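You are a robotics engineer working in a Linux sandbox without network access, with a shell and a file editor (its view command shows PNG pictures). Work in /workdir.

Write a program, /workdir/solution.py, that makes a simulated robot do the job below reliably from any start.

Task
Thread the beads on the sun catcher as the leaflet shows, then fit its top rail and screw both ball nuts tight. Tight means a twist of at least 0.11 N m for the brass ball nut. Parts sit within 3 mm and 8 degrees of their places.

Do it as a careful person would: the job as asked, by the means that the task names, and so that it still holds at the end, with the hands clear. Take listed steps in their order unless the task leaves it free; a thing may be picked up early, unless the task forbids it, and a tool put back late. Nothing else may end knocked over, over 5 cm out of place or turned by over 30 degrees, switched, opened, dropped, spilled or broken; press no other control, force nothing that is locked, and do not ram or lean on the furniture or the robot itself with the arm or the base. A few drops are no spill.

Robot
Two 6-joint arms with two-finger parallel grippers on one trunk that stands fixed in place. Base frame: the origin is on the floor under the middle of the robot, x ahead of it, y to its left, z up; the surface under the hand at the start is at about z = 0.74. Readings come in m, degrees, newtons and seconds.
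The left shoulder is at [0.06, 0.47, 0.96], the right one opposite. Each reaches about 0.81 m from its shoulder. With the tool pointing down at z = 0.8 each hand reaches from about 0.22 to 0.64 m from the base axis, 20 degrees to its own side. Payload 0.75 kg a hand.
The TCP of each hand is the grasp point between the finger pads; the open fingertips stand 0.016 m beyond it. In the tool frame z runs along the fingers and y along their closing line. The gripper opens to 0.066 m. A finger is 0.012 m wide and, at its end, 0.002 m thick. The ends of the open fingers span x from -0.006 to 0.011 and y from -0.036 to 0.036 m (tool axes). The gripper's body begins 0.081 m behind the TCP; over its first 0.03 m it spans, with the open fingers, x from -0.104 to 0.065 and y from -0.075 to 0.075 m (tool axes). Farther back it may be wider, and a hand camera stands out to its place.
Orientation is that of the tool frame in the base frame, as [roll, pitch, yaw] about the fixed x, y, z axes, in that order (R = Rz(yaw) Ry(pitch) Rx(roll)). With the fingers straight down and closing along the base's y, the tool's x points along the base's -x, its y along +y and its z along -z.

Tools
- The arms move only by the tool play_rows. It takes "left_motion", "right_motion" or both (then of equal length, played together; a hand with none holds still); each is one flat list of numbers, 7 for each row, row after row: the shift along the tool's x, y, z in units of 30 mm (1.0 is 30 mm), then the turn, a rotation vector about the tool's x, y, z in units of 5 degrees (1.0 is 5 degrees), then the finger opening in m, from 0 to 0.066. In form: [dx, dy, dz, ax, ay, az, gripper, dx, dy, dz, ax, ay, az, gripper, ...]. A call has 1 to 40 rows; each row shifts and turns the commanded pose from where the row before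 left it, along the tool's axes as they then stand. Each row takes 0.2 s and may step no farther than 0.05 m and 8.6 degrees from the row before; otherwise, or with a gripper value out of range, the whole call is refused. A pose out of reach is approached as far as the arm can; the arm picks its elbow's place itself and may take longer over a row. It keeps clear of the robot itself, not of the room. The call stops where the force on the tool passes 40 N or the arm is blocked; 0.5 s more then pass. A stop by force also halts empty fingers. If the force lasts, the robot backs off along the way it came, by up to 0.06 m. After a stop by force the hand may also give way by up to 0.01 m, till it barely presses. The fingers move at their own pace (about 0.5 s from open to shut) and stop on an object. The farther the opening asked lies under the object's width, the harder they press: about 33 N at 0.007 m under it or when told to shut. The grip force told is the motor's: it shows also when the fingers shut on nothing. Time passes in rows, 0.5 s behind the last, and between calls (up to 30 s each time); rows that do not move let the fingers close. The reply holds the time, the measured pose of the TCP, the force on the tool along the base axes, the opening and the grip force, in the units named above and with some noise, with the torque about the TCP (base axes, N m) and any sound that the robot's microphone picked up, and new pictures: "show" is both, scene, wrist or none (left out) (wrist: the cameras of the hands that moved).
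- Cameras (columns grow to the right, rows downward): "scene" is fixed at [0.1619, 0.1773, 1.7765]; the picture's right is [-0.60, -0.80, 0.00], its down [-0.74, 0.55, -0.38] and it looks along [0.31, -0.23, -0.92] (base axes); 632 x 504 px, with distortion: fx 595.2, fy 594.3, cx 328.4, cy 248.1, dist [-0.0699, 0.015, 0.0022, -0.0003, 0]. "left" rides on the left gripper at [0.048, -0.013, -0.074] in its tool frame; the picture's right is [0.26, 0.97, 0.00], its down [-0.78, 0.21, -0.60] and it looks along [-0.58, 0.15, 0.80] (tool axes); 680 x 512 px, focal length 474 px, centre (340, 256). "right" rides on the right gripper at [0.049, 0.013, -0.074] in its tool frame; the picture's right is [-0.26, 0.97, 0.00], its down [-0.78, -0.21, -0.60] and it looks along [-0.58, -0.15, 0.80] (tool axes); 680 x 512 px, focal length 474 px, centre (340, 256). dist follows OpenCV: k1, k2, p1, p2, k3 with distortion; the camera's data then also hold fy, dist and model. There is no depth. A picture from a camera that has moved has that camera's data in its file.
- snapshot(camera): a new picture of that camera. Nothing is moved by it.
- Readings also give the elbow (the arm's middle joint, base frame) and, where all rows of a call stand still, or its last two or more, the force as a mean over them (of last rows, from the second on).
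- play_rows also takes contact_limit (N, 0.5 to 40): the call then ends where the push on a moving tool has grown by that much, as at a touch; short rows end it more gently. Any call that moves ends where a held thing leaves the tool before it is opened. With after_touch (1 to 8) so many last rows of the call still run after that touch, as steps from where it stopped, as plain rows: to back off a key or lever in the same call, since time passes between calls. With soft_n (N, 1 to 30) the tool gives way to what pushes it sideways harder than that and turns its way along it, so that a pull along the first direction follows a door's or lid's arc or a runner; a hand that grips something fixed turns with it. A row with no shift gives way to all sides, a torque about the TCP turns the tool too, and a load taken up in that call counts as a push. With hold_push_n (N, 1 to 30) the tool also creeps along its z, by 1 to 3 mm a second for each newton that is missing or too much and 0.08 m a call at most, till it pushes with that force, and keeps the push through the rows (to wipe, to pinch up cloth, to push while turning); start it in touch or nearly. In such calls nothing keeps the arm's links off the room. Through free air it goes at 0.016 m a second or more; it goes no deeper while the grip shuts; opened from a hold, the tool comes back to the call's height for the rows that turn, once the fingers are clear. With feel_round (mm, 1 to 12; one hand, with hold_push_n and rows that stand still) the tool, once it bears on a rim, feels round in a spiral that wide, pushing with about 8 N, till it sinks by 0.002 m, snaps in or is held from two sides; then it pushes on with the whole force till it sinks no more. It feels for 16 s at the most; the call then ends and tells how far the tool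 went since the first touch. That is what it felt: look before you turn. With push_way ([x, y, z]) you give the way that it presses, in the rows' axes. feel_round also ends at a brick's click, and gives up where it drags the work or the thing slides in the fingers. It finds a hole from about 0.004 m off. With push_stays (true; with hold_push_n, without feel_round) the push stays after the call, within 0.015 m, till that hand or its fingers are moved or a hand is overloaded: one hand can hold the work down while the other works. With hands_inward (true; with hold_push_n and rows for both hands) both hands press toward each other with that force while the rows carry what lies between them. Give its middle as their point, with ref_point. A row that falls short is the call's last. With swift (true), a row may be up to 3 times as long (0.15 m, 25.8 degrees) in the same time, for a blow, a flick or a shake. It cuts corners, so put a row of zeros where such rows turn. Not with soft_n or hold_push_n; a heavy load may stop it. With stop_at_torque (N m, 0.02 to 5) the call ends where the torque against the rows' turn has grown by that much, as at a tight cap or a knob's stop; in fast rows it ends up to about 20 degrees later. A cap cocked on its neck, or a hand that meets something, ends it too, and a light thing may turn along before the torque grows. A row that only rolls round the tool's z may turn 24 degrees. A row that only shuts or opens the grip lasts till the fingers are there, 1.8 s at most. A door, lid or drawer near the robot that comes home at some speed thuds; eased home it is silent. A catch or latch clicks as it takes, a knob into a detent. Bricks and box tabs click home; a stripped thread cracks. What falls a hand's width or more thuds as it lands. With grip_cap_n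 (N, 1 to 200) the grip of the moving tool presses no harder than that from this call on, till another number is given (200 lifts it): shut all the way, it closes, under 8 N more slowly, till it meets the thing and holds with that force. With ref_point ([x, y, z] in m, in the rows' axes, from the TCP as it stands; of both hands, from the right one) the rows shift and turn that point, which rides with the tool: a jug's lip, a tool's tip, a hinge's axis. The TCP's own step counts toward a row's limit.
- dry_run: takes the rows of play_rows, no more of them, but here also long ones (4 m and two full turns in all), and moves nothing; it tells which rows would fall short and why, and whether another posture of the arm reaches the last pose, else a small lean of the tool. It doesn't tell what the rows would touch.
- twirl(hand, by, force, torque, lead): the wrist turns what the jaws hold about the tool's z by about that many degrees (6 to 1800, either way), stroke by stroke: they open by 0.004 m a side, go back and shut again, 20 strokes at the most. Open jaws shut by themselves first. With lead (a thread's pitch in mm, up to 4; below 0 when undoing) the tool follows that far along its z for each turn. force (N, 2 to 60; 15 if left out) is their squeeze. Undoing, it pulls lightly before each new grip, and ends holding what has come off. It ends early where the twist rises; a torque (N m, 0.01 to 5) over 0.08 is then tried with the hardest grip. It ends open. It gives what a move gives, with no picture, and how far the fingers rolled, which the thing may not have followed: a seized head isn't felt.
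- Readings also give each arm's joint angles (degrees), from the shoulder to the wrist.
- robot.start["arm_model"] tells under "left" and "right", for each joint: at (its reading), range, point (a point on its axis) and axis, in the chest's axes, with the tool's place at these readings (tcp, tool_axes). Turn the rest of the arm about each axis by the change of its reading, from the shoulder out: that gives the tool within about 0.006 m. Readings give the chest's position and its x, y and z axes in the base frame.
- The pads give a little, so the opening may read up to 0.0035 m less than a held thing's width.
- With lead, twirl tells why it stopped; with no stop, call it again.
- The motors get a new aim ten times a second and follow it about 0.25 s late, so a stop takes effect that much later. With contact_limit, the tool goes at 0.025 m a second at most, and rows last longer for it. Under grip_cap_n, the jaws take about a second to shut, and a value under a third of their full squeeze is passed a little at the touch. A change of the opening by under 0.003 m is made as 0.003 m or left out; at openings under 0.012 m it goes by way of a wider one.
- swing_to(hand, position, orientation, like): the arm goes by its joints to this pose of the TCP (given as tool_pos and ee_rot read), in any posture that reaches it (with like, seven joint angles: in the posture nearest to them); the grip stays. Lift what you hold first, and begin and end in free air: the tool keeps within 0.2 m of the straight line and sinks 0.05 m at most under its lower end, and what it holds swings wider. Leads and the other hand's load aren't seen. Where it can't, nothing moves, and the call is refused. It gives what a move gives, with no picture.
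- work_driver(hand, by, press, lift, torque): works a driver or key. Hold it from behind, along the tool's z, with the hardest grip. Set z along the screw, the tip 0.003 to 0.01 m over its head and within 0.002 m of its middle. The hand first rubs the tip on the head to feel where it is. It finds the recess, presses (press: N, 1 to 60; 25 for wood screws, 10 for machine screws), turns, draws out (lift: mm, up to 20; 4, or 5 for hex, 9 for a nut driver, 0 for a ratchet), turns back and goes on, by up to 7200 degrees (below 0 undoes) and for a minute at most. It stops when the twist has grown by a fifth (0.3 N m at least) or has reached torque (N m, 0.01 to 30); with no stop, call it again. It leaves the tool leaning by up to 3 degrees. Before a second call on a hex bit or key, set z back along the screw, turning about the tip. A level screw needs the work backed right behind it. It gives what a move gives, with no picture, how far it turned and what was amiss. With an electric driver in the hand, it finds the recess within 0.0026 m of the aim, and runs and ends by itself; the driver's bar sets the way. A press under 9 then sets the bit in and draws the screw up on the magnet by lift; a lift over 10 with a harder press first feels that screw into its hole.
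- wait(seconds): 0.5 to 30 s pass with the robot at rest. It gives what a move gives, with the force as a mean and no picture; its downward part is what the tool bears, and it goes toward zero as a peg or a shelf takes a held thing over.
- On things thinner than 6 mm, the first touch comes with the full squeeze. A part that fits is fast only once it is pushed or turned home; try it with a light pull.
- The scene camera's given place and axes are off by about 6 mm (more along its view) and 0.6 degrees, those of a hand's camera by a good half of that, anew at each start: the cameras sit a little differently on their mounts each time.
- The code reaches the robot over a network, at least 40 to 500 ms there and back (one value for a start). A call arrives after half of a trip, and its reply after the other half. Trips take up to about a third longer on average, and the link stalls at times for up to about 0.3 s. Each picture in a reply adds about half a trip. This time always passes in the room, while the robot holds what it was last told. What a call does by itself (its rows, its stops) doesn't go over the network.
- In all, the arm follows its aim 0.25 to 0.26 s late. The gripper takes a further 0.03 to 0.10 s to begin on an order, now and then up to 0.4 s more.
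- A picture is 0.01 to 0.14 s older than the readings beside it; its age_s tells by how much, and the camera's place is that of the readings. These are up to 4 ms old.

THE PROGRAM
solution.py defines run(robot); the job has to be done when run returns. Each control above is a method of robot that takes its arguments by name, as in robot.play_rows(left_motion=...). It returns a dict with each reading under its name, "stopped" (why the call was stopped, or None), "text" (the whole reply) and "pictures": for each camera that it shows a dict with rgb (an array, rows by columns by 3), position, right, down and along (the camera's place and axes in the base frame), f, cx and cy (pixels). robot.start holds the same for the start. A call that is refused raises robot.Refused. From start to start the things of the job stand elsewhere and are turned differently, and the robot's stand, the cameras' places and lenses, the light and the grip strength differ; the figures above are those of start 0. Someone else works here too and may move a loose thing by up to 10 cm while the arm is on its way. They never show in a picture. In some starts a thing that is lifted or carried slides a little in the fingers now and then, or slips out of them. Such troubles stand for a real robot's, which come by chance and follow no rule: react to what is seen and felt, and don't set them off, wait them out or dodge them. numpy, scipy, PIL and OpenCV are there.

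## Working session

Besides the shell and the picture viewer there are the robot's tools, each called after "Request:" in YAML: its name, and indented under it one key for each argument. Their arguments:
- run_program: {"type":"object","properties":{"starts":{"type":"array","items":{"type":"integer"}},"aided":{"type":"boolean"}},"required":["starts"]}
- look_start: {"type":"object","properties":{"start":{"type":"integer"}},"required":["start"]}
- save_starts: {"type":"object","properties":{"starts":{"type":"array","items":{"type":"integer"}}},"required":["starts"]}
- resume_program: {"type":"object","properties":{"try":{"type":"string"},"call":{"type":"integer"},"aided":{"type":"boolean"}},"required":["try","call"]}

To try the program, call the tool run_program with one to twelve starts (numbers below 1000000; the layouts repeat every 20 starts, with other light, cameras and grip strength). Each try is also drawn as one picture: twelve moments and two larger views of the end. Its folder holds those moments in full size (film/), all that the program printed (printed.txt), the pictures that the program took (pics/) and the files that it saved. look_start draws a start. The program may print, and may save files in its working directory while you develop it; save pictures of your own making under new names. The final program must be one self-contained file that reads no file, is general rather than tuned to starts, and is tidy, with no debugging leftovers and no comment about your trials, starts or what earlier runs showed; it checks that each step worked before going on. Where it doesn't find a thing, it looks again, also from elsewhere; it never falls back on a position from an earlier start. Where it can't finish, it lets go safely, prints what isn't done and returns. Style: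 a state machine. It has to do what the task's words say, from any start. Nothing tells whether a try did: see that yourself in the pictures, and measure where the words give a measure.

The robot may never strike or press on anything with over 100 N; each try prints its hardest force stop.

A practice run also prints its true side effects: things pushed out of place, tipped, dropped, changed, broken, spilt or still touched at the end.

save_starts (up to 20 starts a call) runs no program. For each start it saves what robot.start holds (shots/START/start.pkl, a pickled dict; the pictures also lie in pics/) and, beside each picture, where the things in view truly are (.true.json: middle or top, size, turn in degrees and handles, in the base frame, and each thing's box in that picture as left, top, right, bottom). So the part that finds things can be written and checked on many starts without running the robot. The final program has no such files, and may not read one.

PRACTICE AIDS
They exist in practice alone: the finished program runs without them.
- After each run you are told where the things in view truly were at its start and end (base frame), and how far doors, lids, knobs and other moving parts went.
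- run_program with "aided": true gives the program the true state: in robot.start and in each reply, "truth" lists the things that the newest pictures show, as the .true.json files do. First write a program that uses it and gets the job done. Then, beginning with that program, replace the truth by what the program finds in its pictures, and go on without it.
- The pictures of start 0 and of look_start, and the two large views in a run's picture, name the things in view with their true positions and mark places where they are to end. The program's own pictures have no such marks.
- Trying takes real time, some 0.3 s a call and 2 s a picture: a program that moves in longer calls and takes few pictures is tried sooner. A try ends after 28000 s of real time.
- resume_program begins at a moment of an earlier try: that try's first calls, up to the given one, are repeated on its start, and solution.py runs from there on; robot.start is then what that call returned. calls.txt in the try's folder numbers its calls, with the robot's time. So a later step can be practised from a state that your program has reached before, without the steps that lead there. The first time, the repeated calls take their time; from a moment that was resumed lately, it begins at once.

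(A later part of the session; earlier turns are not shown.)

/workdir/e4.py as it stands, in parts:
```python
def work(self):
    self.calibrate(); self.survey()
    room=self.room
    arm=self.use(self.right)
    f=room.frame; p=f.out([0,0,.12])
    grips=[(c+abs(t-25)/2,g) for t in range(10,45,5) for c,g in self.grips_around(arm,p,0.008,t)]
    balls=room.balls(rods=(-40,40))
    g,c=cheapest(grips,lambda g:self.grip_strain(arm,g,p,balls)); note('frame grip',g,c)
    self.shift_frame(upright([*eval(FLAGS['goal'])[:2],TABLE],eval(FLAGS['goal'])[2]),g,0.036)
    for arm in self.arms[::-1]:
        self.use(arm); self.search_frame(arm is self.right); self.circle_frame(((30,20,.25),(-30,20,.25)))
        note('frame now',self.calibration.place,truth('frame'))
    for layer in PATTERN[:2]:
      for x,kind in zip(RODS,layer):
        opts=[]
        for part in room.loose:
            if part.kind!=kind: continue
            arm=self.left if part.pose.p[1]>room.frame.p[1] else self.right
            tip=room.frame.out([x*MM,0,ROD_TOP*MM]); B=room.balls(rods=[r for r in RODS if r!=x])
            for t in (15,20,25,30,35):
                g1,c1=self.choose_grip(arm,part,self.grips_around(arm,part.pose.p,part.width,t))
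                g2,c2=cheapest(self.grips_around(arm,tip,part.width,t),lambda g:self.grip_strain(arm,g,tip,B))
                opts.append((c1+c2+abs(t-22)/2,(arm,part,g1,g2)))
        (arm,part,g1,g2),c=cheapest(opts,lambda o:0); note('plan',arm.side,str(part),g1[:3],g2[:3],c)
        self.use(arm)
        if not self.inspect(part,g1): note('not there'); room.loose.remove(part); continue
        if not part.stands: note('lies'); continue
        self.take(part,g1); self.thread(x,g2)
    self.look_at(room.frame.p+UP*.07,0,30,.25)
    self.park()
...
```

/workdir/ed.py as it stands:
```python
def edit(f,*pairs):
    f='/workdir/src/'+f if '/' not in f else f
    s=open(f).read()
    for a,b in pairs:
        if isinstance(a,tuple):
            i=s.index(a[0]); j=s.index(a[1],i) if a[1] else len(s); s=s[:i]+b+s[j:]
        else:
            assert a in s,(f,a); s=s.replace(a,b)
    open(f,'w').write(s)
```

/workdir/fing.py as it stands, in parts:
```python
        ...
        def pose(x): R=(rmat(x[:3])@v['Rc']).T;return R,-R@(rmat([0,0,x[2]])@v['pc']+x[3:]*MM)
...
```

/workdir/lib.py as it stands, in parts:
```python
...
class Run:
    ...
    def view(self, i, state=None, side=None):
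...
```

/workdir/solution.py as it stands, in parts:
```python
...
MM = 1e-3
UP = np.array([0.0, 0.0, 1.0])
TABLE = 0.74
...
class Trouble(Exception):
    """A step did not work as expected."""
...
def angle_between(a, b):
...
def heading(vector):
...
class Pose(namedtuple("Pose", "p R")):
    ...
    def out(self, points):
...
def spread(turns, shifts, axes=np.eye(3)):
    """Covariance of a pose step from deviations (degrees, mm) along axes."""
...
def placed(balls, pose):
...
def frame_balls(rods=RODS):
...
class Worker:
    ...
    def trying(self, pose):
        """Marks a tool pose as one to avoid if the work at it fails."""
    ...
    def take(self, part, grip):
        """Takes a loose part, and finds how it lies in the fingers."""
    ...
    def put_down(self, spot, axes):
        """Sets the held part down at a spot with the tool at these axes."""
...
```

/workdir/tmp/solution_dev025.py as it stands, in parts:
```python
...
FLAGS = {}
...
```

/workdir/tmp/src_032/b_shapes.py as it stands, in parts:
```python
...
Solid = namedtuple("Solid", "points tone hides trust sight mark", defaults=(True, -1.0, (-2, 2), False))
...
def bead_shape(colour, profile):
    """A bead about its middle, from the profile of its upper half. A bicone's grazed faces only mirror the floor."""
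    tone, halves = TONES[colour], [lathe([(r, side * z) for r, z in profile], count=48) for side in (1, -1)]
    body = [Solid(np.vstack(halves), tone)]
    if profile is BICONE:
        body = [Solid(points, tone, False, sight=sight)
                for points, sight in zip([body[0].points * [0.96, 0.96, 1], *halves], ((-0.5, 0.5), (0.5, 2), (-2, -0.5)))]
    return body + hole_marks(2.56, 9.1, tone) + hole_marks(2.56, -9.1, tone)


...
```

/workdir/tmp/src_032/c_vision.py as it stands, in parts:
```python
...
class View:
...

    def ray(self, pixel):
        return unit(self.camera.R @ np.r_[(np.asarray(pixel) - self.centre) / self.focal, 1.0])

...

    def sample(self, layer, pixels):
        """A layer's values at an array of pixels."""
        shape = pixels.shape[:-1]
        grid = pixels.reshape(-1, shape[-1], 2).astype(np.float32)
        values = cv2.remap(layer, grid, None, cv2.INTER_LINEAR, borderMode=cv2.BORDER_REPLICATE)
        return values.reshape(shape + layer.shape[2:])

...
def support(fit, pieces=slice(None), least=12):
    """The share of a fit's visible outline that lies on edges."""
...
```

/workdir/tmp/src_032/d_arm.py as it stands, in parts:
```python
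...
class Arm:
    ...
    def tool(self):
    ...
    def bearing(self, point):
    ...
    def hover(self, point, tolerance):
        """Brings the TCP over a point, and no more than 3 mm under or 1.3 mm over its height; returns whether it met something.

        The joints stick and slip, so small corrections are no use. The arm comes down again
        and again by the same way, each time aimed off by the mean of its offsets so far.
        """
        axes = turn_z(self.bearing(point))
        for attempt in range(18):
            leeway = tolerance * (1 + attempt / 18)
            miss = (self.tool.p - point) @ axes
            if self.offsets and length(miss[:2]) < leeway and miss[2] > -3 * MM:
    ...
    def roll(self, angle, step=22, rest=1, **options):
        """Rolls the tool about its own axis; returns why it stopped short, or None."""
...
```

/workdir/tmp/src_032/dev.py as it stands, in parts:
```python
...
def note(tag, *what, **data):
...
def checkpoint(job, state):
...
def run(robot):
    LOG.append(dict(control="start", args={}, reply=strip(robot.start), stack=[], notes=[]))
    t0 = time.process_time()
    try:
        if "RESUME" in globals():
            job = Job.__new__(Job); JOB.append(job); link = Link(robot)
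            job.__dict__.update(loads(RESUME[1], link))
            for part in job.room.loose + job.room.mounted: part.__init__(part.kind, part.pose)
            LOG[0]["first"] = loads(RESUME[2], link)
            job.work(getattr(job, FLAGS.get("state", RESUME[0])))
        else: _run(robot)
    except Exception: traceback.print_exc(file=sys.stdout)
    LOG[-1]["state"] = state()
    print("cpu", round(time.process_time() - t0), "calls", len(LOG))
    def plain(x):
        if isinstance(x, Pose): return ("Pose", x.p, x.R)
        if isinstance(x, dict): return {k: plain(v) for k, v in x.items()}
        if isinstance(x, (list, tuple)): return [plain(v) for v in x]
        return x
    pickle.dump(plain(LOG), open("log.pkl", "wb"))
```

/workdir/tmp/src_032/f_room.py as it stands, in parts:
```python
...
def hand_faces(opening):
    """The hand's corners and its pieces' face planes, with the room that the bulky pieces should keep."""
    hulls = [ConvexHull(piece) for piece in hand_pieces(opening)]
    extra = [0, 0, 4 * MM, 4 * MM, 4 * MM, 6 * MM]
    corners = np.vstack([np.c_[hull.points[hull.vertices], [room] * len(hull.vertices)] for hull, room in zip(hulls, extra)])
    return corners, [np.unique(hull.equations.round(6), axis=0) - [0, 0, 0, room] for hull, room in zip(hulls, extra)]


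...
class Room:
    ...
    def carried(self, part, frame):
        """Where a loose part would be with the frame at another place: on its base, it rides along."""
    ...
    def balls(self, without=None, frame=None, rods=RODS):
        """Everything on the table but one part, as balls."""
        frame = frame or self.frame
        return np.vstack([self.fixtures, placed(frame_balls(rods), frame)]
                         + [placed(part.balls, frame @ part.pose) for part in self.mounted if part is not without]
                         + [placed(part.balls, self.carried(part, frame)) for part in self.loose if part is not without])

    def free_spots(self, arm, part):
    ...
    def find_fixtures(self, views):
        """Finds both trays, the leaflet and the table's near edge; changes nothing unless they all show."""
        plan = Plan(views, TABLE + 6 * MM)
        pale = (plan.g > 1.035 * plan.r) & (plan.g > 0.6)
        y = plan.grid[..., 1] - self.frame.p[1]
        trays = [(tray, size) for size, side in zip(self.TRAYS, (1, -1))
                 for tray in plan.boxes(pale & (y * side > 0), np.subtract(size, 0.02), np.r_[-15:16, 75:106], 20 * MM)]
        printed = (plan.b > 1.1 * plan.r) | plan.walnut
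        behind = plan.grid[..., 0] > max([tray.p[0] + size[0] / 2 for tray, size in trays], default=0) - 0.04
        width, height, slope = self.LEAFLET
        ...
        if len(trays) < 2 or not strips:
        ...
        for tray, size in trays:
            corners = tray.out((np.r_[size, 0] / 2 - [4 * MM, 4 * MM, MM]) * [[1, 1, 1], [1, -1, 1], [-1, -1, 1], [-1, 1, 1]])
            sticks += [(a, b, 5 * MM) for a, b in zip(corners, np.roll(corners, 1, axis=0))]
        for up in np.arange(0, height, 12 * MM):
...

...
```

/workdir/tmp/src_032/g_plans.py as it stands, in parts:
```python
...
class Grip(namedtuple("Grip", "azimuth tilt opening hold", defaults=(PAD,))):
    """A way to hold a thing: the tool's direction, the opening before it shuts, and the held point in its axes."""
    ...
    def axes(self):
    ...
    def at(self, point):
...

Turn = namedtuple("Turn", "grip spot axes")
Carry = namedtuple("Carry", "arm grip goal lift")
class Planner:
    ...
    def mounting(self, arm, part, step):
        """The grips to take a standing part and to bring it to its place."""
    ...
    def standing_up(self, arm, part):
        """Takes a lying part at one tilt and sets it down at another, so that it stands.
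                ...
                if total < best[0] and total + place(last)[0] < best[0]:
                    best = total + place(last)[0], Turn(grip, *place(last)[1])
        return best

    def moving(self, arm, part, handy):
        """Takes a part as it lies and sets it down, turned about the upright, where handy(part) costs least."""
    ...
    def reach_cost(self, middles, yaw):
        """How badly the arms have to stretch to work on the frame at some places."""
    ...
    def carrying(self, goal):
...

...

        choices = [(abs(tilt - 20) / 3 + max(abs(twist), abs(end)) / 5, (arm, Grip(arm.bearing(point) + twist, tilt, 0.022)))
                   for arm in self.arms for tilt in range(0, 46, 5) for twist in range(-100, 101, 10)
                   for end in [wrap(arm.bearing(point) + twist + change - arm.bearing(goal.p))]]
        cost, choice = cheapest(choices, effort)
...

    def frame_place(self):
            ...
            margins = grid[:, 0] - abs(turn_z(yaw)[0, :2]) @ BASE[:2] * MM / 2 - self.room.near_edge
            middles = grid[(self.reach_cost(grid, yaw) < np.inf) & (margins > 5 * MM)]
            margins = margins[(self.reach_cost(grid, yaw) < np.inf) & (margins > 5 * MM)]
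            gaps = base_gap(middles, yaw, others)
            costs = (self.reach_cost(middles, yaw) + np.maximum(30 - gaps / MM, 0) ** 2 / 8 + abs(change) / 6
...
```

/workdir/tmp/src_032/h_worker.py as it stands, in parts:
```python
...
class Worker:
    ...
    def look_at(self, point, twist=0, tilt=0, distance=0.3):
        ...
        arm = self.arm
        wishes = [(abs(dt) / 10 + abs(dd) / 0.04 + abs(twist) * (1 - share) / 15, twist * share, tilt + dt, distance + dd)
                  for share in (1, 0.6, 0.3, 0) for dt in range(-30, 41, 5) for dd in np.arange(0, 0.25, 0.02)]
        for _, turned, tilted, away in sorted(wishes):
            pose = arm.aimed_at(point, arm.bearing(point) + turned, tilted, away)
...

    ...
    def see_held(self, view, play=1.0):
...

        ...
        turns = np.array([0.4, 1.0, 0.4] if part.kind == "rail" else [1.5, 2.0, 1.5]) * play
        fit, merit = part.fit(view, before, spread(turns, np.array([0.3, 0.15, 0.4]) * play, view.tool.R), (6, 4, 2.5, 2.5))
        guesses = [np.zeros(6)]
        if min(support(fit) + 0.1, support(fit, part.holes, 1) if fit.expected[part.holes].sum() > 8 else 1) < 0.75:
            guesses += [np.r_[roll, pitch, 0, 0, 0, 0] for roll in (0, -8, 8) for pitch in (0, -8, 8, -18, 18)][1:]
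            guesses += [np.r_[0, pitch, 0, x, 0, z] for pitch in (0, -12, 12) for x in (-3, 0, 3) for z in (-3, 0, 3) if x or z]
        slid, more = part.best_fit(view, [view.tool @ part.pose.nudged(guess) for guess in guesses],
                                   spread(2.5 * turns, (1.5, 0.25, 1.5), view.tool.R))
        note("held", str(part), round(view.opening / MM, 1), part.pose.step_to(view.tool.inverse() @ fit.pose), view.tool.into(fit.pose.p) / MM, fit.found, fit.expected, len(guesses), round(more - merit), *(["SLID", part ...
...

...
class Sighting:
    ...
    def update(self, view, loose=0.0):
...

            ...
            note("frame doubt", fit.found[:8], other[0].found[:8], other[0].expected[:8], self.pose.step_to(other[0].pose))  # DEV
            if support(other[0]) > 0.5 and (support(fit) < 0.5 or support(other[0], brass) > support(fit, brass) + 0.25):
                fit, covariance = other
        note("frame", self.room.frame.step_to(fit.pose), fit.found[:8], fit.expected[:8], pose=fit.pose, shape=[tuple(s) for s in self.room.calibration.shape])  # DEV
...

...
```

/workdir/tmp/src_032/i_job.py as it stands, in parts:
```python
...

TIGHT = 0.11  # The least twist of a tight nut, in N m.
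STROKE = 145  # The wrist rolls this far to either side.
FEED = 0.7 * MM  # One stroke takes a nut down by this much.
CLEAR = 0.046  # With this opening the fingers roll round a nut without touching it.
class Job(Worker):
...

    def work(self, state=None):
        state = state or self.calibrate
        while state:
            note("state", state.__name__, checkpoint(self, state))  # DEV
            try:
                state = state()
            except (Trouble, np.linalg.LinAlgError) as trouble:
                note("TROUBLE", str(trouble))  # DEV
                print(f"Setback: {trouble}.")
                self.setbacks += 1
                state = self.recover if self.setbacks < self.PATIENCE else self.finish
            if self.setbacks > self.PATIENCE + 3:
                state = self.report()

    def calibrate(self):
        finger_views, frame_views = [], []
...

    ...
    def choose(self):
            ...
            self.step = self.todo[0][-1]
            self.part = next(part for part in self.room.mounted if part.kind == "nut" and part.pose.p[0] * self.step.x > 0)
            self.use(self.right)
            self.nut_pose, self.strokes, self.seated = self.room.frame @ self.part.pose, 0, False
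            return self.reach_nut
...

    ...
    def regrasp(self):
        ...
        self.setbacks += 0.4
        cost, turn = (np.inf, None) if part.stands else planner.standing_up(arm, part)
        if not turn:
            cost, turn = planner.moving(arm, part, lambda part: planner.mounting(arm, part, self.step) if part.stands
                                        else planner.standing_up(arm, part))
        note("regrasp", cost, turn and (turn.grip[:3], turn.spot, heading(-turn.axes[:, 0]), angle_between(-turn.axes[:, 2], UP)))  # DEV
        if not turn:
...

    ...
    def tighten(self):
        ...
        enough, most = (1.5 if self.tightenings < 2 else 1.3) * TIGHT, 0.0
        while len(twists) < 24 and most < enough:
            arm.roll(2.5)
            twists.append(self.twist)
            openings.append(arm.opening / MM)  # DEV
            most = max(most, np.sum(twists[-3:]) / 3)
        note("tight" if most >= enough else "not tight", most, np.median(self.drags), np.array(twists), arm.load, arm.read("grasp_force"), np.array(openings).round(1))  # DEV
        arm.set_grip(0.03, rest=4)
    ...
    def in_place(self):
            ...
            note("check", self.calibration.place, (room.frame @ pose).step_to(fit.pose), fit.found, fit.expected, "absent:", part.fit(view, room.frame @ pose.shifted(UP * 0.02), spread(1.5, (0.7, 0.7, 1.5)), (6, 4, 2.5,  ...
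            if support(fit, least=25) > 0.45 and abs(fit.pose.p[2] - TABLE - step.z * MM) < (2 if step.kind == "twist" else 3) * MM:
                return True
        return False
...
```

```bash
cd /workdir && cat > tmp/e.py <<'E'
import sys; sys.path.insert(0,'/workdir')
from ed import edit
edit('b_shapes.py',
 ('''        body = [Solid(points, tone, False, sight=sight)
                for points, sight in zip([body[0].points * [0.96, 0.96, 1], *halves], ((-0.5, 0.5), (0.5, 2), (-2, -0.5)))]
''','''        pieces, sights = [body[0].points * [0.96, 0.96, 1], *halves], ((-0.5, 0.5), (0.5, 2), (-2, -0.5))
        body = [Solid(points, tone, False, sight=sight) for points, sight in zip(pieces, sights)]
'''))
edit('c_vision.py', (('    def ray(self, pixel):','    def sample(self'),''))
edit('d_arm.py',
 ('''"""Brings the TCP over a point, and no more than 3 mm under or 1.3 mm over its height; returns whether it met something.
''','''"""Brings the TCP to a point, at most 3 mm lower or 1.3 mm higher; returns whether it met something.
'''))
edit('f_room.py',
 ('''    corners = np.vstack([np.c_[hull.points[hull.vertices], [room] * len(hull.vertices)] for hull, room in zip(hulls, extra)])
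    return corners, [np.unique(hull.equations.round(6), axis=0) - [0, 0, 0, room] for hull, room in zip(hulls, extra)]
''','''    corners = [np.c_[hull.points[hull.vertices], [room] * len(hull.vertices)] for hull, room in zip(hulls, extra)]
    faces = [np.unique(hull.equations.round(6), axis=0) - [0, 0, 0, room] for hull, room in zip(hulls, extra)]
    return np.vstack(corners), faces
'''),
 ('''        return np.vstack([self.fixtures, placed(frame_balls(rods), frame)]
                         + [placed(part.balls, frame @ part.pose) for part in self.mounted if part is not without]
                         + [placed(part.balls, self.carried(part, frame)) for part in self.loose if part is not without])
''','''        mounted = [placed(part.balls, frame @ part.pose) for part in self.mounted if part is not without]
        loose = [placed(part.balls, self.carried(part, frame)) for part in self.loose if part is not without]
        return np.vstack([self.fixtures, placed(frame_balls(rods), frame), *mounted, *loose])
'''),
 ('''            corners = tray.out((np.r_[size, 0] / 2 - [4 * MM, 4 * MM, MM]) * [[1, 1, 1], [1, -1, 1], [-1, -1, 1], [-1, 1, 1]])
''','''            corner = np.r_[size, 0] / 2 - [4 * MM, 4 * MM, MM]
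            corners = tray.out(corner * [[1, 1, 1], [1, -1, 1], [-1, -1, 1], [-1, 1, 1]])
'''))
edit('g_plans.py',
 ('''        choices = [(abs(tilt - 20) / 3 + max(abs(twist), abs(end)) / 5, (arm, Grip(arm.bearing(point) + twist, tilt, 0.022)))
''','''        choices = [(abs(tilt - 20) / 3 + max(abs(twist), abs(end)) / 5,
                    (arm, Grip(arm.bearing(point) + twist, tilt, 0.022)))
'''),
 ('''            middles = grid[(self.reach_cost(grid, yaw) < np.inf) & (margins > 5 * MM)]
            margins = margins[(self.reach_cost(grid, yaw) < np.inf) & (margins > 5 * MM)]
''','''            usable = (self.reach_cost(grid, yaw) < np.inf) & (margins > 5 * MM)
            middles, margins = grid[usable], margins[usable]
'''))
edit('h_worker.py',
 ('''        wishes = [(abs(dt) / 10 + abs(dd) / 0.04 + abs(twist) * (1 - share) / 15, twist * share, tilt + dt, distance + dd)
''','''        wishes = [(abs(dt) / 10 + abs(dd) / 0.04 + abs(twist) * (1 - share) / 15,
                   twist * share, tilt + dt, distance + dd)
'''),
 ('''        fit, merit = part.fit(view, before, spread(turns, np.array([0.3, 0.15, 0.4]) * play, view.tool.R), (6, 4, 2.5, 2.5))
''','''        shifts = np.array([0.3, 0.15, 0.4]) * play
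        fit, merit = part.fit(view, before, spread(turns, shifts, view.tool.R), (6, 4, 2.5, 2.5))
'''),
 ('''            guesses += [np.r_[0, pitch, 0, x, 0, z] for pitch in (0, -12, 12) for x in (-3, 0, 3) for z in (-3, 0, 3) if x or z]
''','''            guesses += [np.r_[0, pitch, 0, x, 0, z]
                        for pitch in (0, -12, 12) for x in (-3, 0, 3) for z in (-3, 0, 3) if x or z]
'''),
 ('''            if support(other[0]) > 0.5 and (support(fit) < 0.5 or support(other[0], brass) > support(fit, brass) + 0.25):
''','''            better = support(fit) < 0.5 or support(other[0], brass) > support(fit, brass) + 0.25
            if better and support(other[0]) > 0.5:
'''))
edit('i_job.py',
 ('''    def work(self, state=None):
        state = state or self.calibrate
''','''    def work(self):
        state = self.calibrate
        state = getattr(self, self.__dict__.pop("resumed", "calibrate"))  # DEV
'''),
 ("except (Trouble, np.linalg.LinAlgError) as trouble:", "except (Trouble, ValueError) as trouble:"),
 ('''            self.part = next(part for part in self.room.mounted if part.kind == "nut" and part.pose.p[0] * self.step.x > 0)
''','''            self.part = next(part for part in self.room.mounted
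                             if part.kind == "nut" and part.pose.p[0] * self.step.x > 0)
'''),
 ('''        cost, turn = (np.inf, None) if part.stands else planner.standing_up(arm, part)
        if not turn:
            cost, turn = planner.moving(arm, part, lambda part: planner.mounting(arm, part, self.step) if part.stands
                                        else planner.standing_up(arm, part))
        note("regrasp", cost, turn''','''
        def next_move(part):
            return planner.mounting(arm, part, self.step) if part.stands else planner.standing_up(arm, part)

        turn = None if part.stands else planner.standing_up(arm, part)[1]
        turn = turn or planner.moving(arm, part, next_move)[1]
        note("regrasp", turn'''),
 ('''            if support(fit, least=25) > 0.45 and abs(fit.pose.p[2] - TABLE - step.z * MM) < (2 if step.kind == "twist" else 3) * MM:
''','''            too_high = (fit.pose.p[2] - TABLE) / MM - step.z
            if support(fit, least=25) > 0.45 and abs(too_high) < (2 if step.kind == "twist" else 3):
'''),
 ('''        while len(twists) < 24 and most < enough:
            arm.roll(2.5)
            twists.append(self.twist)
            openings.append(arm.opening / MM)  # DEV
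            most = max(most, np.sum(twists[-3:]) / 3)
''','''        while len(twists) < 24 and most < 1.85 * TIGHT:
            arm.roll(2.5)
            twists.append(self.twist)
            openings.append(arm.opening / MM)  # DEV
            most = max(most, sum(twists[-3:]) / 3, twists[-1] - TORQUE_NOISE)
            if most >= enough and twists[-1] < most - 0.04:
                break
'''),
 ('''TIGHT = 0.11  # The least twist of a tight nut, in N m.
''','''TIGHT = 0.11  # The least twist of a tight nut, in N m.
TORQUE_NOISE = 0.07  # A single reading of the torque may be this much too high.
'''))
edit('dev.py', ('job.work(getattr(job, FLAGS.get("state", RESUME[0])))','job.resumed = FLAGS.get("state", RESUME[0]); job.work()'))
E
python tmp/e.py && python build.py && awk 'length>120' solution.py | wc -l && grep -n "\.ray(\|on_level" solution.py; grep -n -i -E "trial|run [0-9]|start [0-9]|truth|debug|TODO|earlier" solution.py; python -c "
import solution; print('ok')"; rm -rf __pycache__; sed -n '/def tighten/,/def in_place/p' solution.py; sed -n '/def regrasp/,/def thread/p' solution.py
```

```text
2216 lines
0
521:    errors holds what separates the readings from the truth: six joint offsets,
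1852:        self.todo = [list(stage) for stage in STAGES]
1900:        needed = Counter(step.kind for stage in self.todo for step in stage if step.kind != "twist")
1937:        self.todo = [stage for stage in self.todo if stage]
1938:        if not self.todo:
1940:        if self.todo[0][0].kind == "twist":
1941:            self.step = self.todo[0][-1]
1950:                   for step in self.todo[0] for part in self.room.loose if part.kind == step.kind
1953:            raise Trouble(f"no {self.todo[0][0].kind} part is to be seen")
2168:        self.todo[0].remove(self.step)
2211:        missing = [f"{step.kind} at {step.x} mm" for stage in self.todo for step in stage]
ok
    def tighten(self):
        """Takes the seated nut by its collar and turns it bit by bit until the twist is well over the least.

        The fingers slip round the collar until they bear on its flats. They go down to it without
        rolling, since an open fingertip that low would catch on the rail.
        """
        arm, twists, start = self.arm, [], self.arm.command.p
        arm.set_grip(0.02, rest=4)
        arm.sink(self.nut_pose.p[2] + COLLAR_HOLD[2], 2 * MM)
        arm.set_grip(0.0, rest=6, grip_cap_n=200)
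        enough, most = (1.5 if self.tightenings < 2 else 1.3) * TIGHT, 0.0
        while len(twists) < 24 and most < 1.85 * TIGHT:
            arm.roll(2.5)
            twists.append(self.twist)
            most = max(most, sum(twists[-3:]) / 3, twists[-1] - TORQUE_NOISE)
            if most >= enough and twists[-1] < most - 0.04:
                break
        arm.set_grip(0.03, rest=4)
        if most < enough:
            self.seated = most > 0.07
            self.tightenings += self.seated
            arm.shift(start - arm.command.p + UP * 0.012, -UP * 0.012, step=0.008)
            return self.wind_back
        print(f"The nut at {self.step.x} mm took a twist of {most:.2f} N m.")
        self.unchecked = True
        arm.shift(UP * 0.04, step=0.012)
        return self.check

    def in_place(self):
    def regrasp(self):
        """Stands a lying part up, or moves a part to where it is easier to get at."""
        arm, part, planner = self.arm, self.part, self.planner
        self.setbacks += 0.4

        def next_move(part):
            return planner.mounting(arm, part, self.step) if part.stands else planner.standing_up(arm, part)

        turn = None if part.stands else planner.standing_up(arm, part)[1]
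        turn = turn or planner.moving(arm, part, next_move)[1]
        if not turn:
            raise Trouble(f"the {part} can't be got at")
        with self.trying(turn.grip.at(part.pose.p)):
            self.take(part, turn.grip)
            self.put_down(turn.spot, turn.axes)
        return self.fetch

    def thread(self):
```

```bash
cd /workdir && cat > tmp/e.py <<'E'
import sys; sys.path.insert(0,'/workdir')
from ed import edit
edit('i_job.py',
 (('        while state:\n','    def calibrate(self):'),'''        while state:
            if self.setbacks >= self.PATIENCE and state != self.report:
                state = self.finish if self.setbacks < self.PATIENCE + 3 else self.report
            note("state", state.__name__, checkpoint(self, state))  # DEV
            try:
                state = state()
            except (Trouble, ValueError) as trouble:
                note("TROUBLE", str(trouble))  # DEV
                print(f"Setback: {trouble}.")
                self.setbacks += 1
                state = self.recover

'''),
 (('        turn = None if part.stands','        return self.fetch\n\n    def thread'),'''        move = None if part.stands else planner.standing_up(arm, part)[1]
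        move = move or planner.moving(arm, part, next_move)[1]
        note("regrasp", move and (move.grip[:3], move.spot, heading(-move.axes[:, 0]), angle_between(-move.axes[:, 2], UP)))  # DEV
        if not move:
            raise Trouble(f"the {part} can't be got at")
        with self.trying(move.grip.at(part.pose.p)):
            self.take(part, move.grip)
            self.put_down(move.spot, move.axes)
'''))
edit('g_plans.py', ('Turn = namedtuple("Turn", "grip spot axes")','Move = namedtuple("Move", "grip spot axes")'), ('Turn(grip','Move(grip'))
edit('d_arm.py', ('errors holds what separates the readings from the truth: six joint offsets,','errors holds what is amiss in the readings: six joint offsets,'))
E
python tmp/e.py && python build.py && grep -n "Turn\b" solution.py; sed -n '/^class Job/,/def survey/p' solution.py; cp solution.py tmp/final_033.py
```

```text
2216 lines
class Job(Worker):
    """The state machine. Each state is a method that returns the next state."""

    PATIENCE = 10  # So many setbacks in a row, and the job is given up.

    def __init__(self, robot):
        super().__init__(robot)
        self.todo = [list(stage) for stage in STAGES]
        self.step = self.part = self.grip = self.nut_pose = None
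        self.calibrated = self.unchecked = self.seated = False
        self.setbacks = self.surveys = self.carries = self.strokes = self.tightenings = 0
        self.drags, self.tried = [], []

    def work(self):
        state = self.calibrate
        while state:
            if self.setbacks >= self.PATIENCE and state != self.report:
                state = self.finish if self.setbacks < self.PATIENCE + 3 else self.report
            try:
                state = state()
            except (Trouble, ValueError) as trouble:
                print(f"Setback: {trouble}.")
                self.setbacks += 1
                state = self.recover

    def calibrate(self):
        finger_views, frame_views = [], []
        self.calibration.reset()
        for arm in self.arms[::-1]:
            self.arm = arm
            finger_views += self.search_fingers()
        for arm in self.arms:
            self.use(arm)
            frame_views.append(self.search_frame(moved=not frame_views))
            frame_views += self.circle_frame(((35, 5, 0.27), (40, 30, 0.25), (0, 35, 0.36), (-40, 30, 0.25),
                                              (-35, 5, 0.27), (0, -10, 0.36), (0, 15, 0.22)))
        if min(sum(view.arm is arm for view in frame_views) for arm in self.arms) < 5:
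            raise Trouble("too few pictures show the frame")
        self.calibration.refine(finger_views, frame_views)
        self.calibrated = True
        return self.survey

    def survey(self):
```

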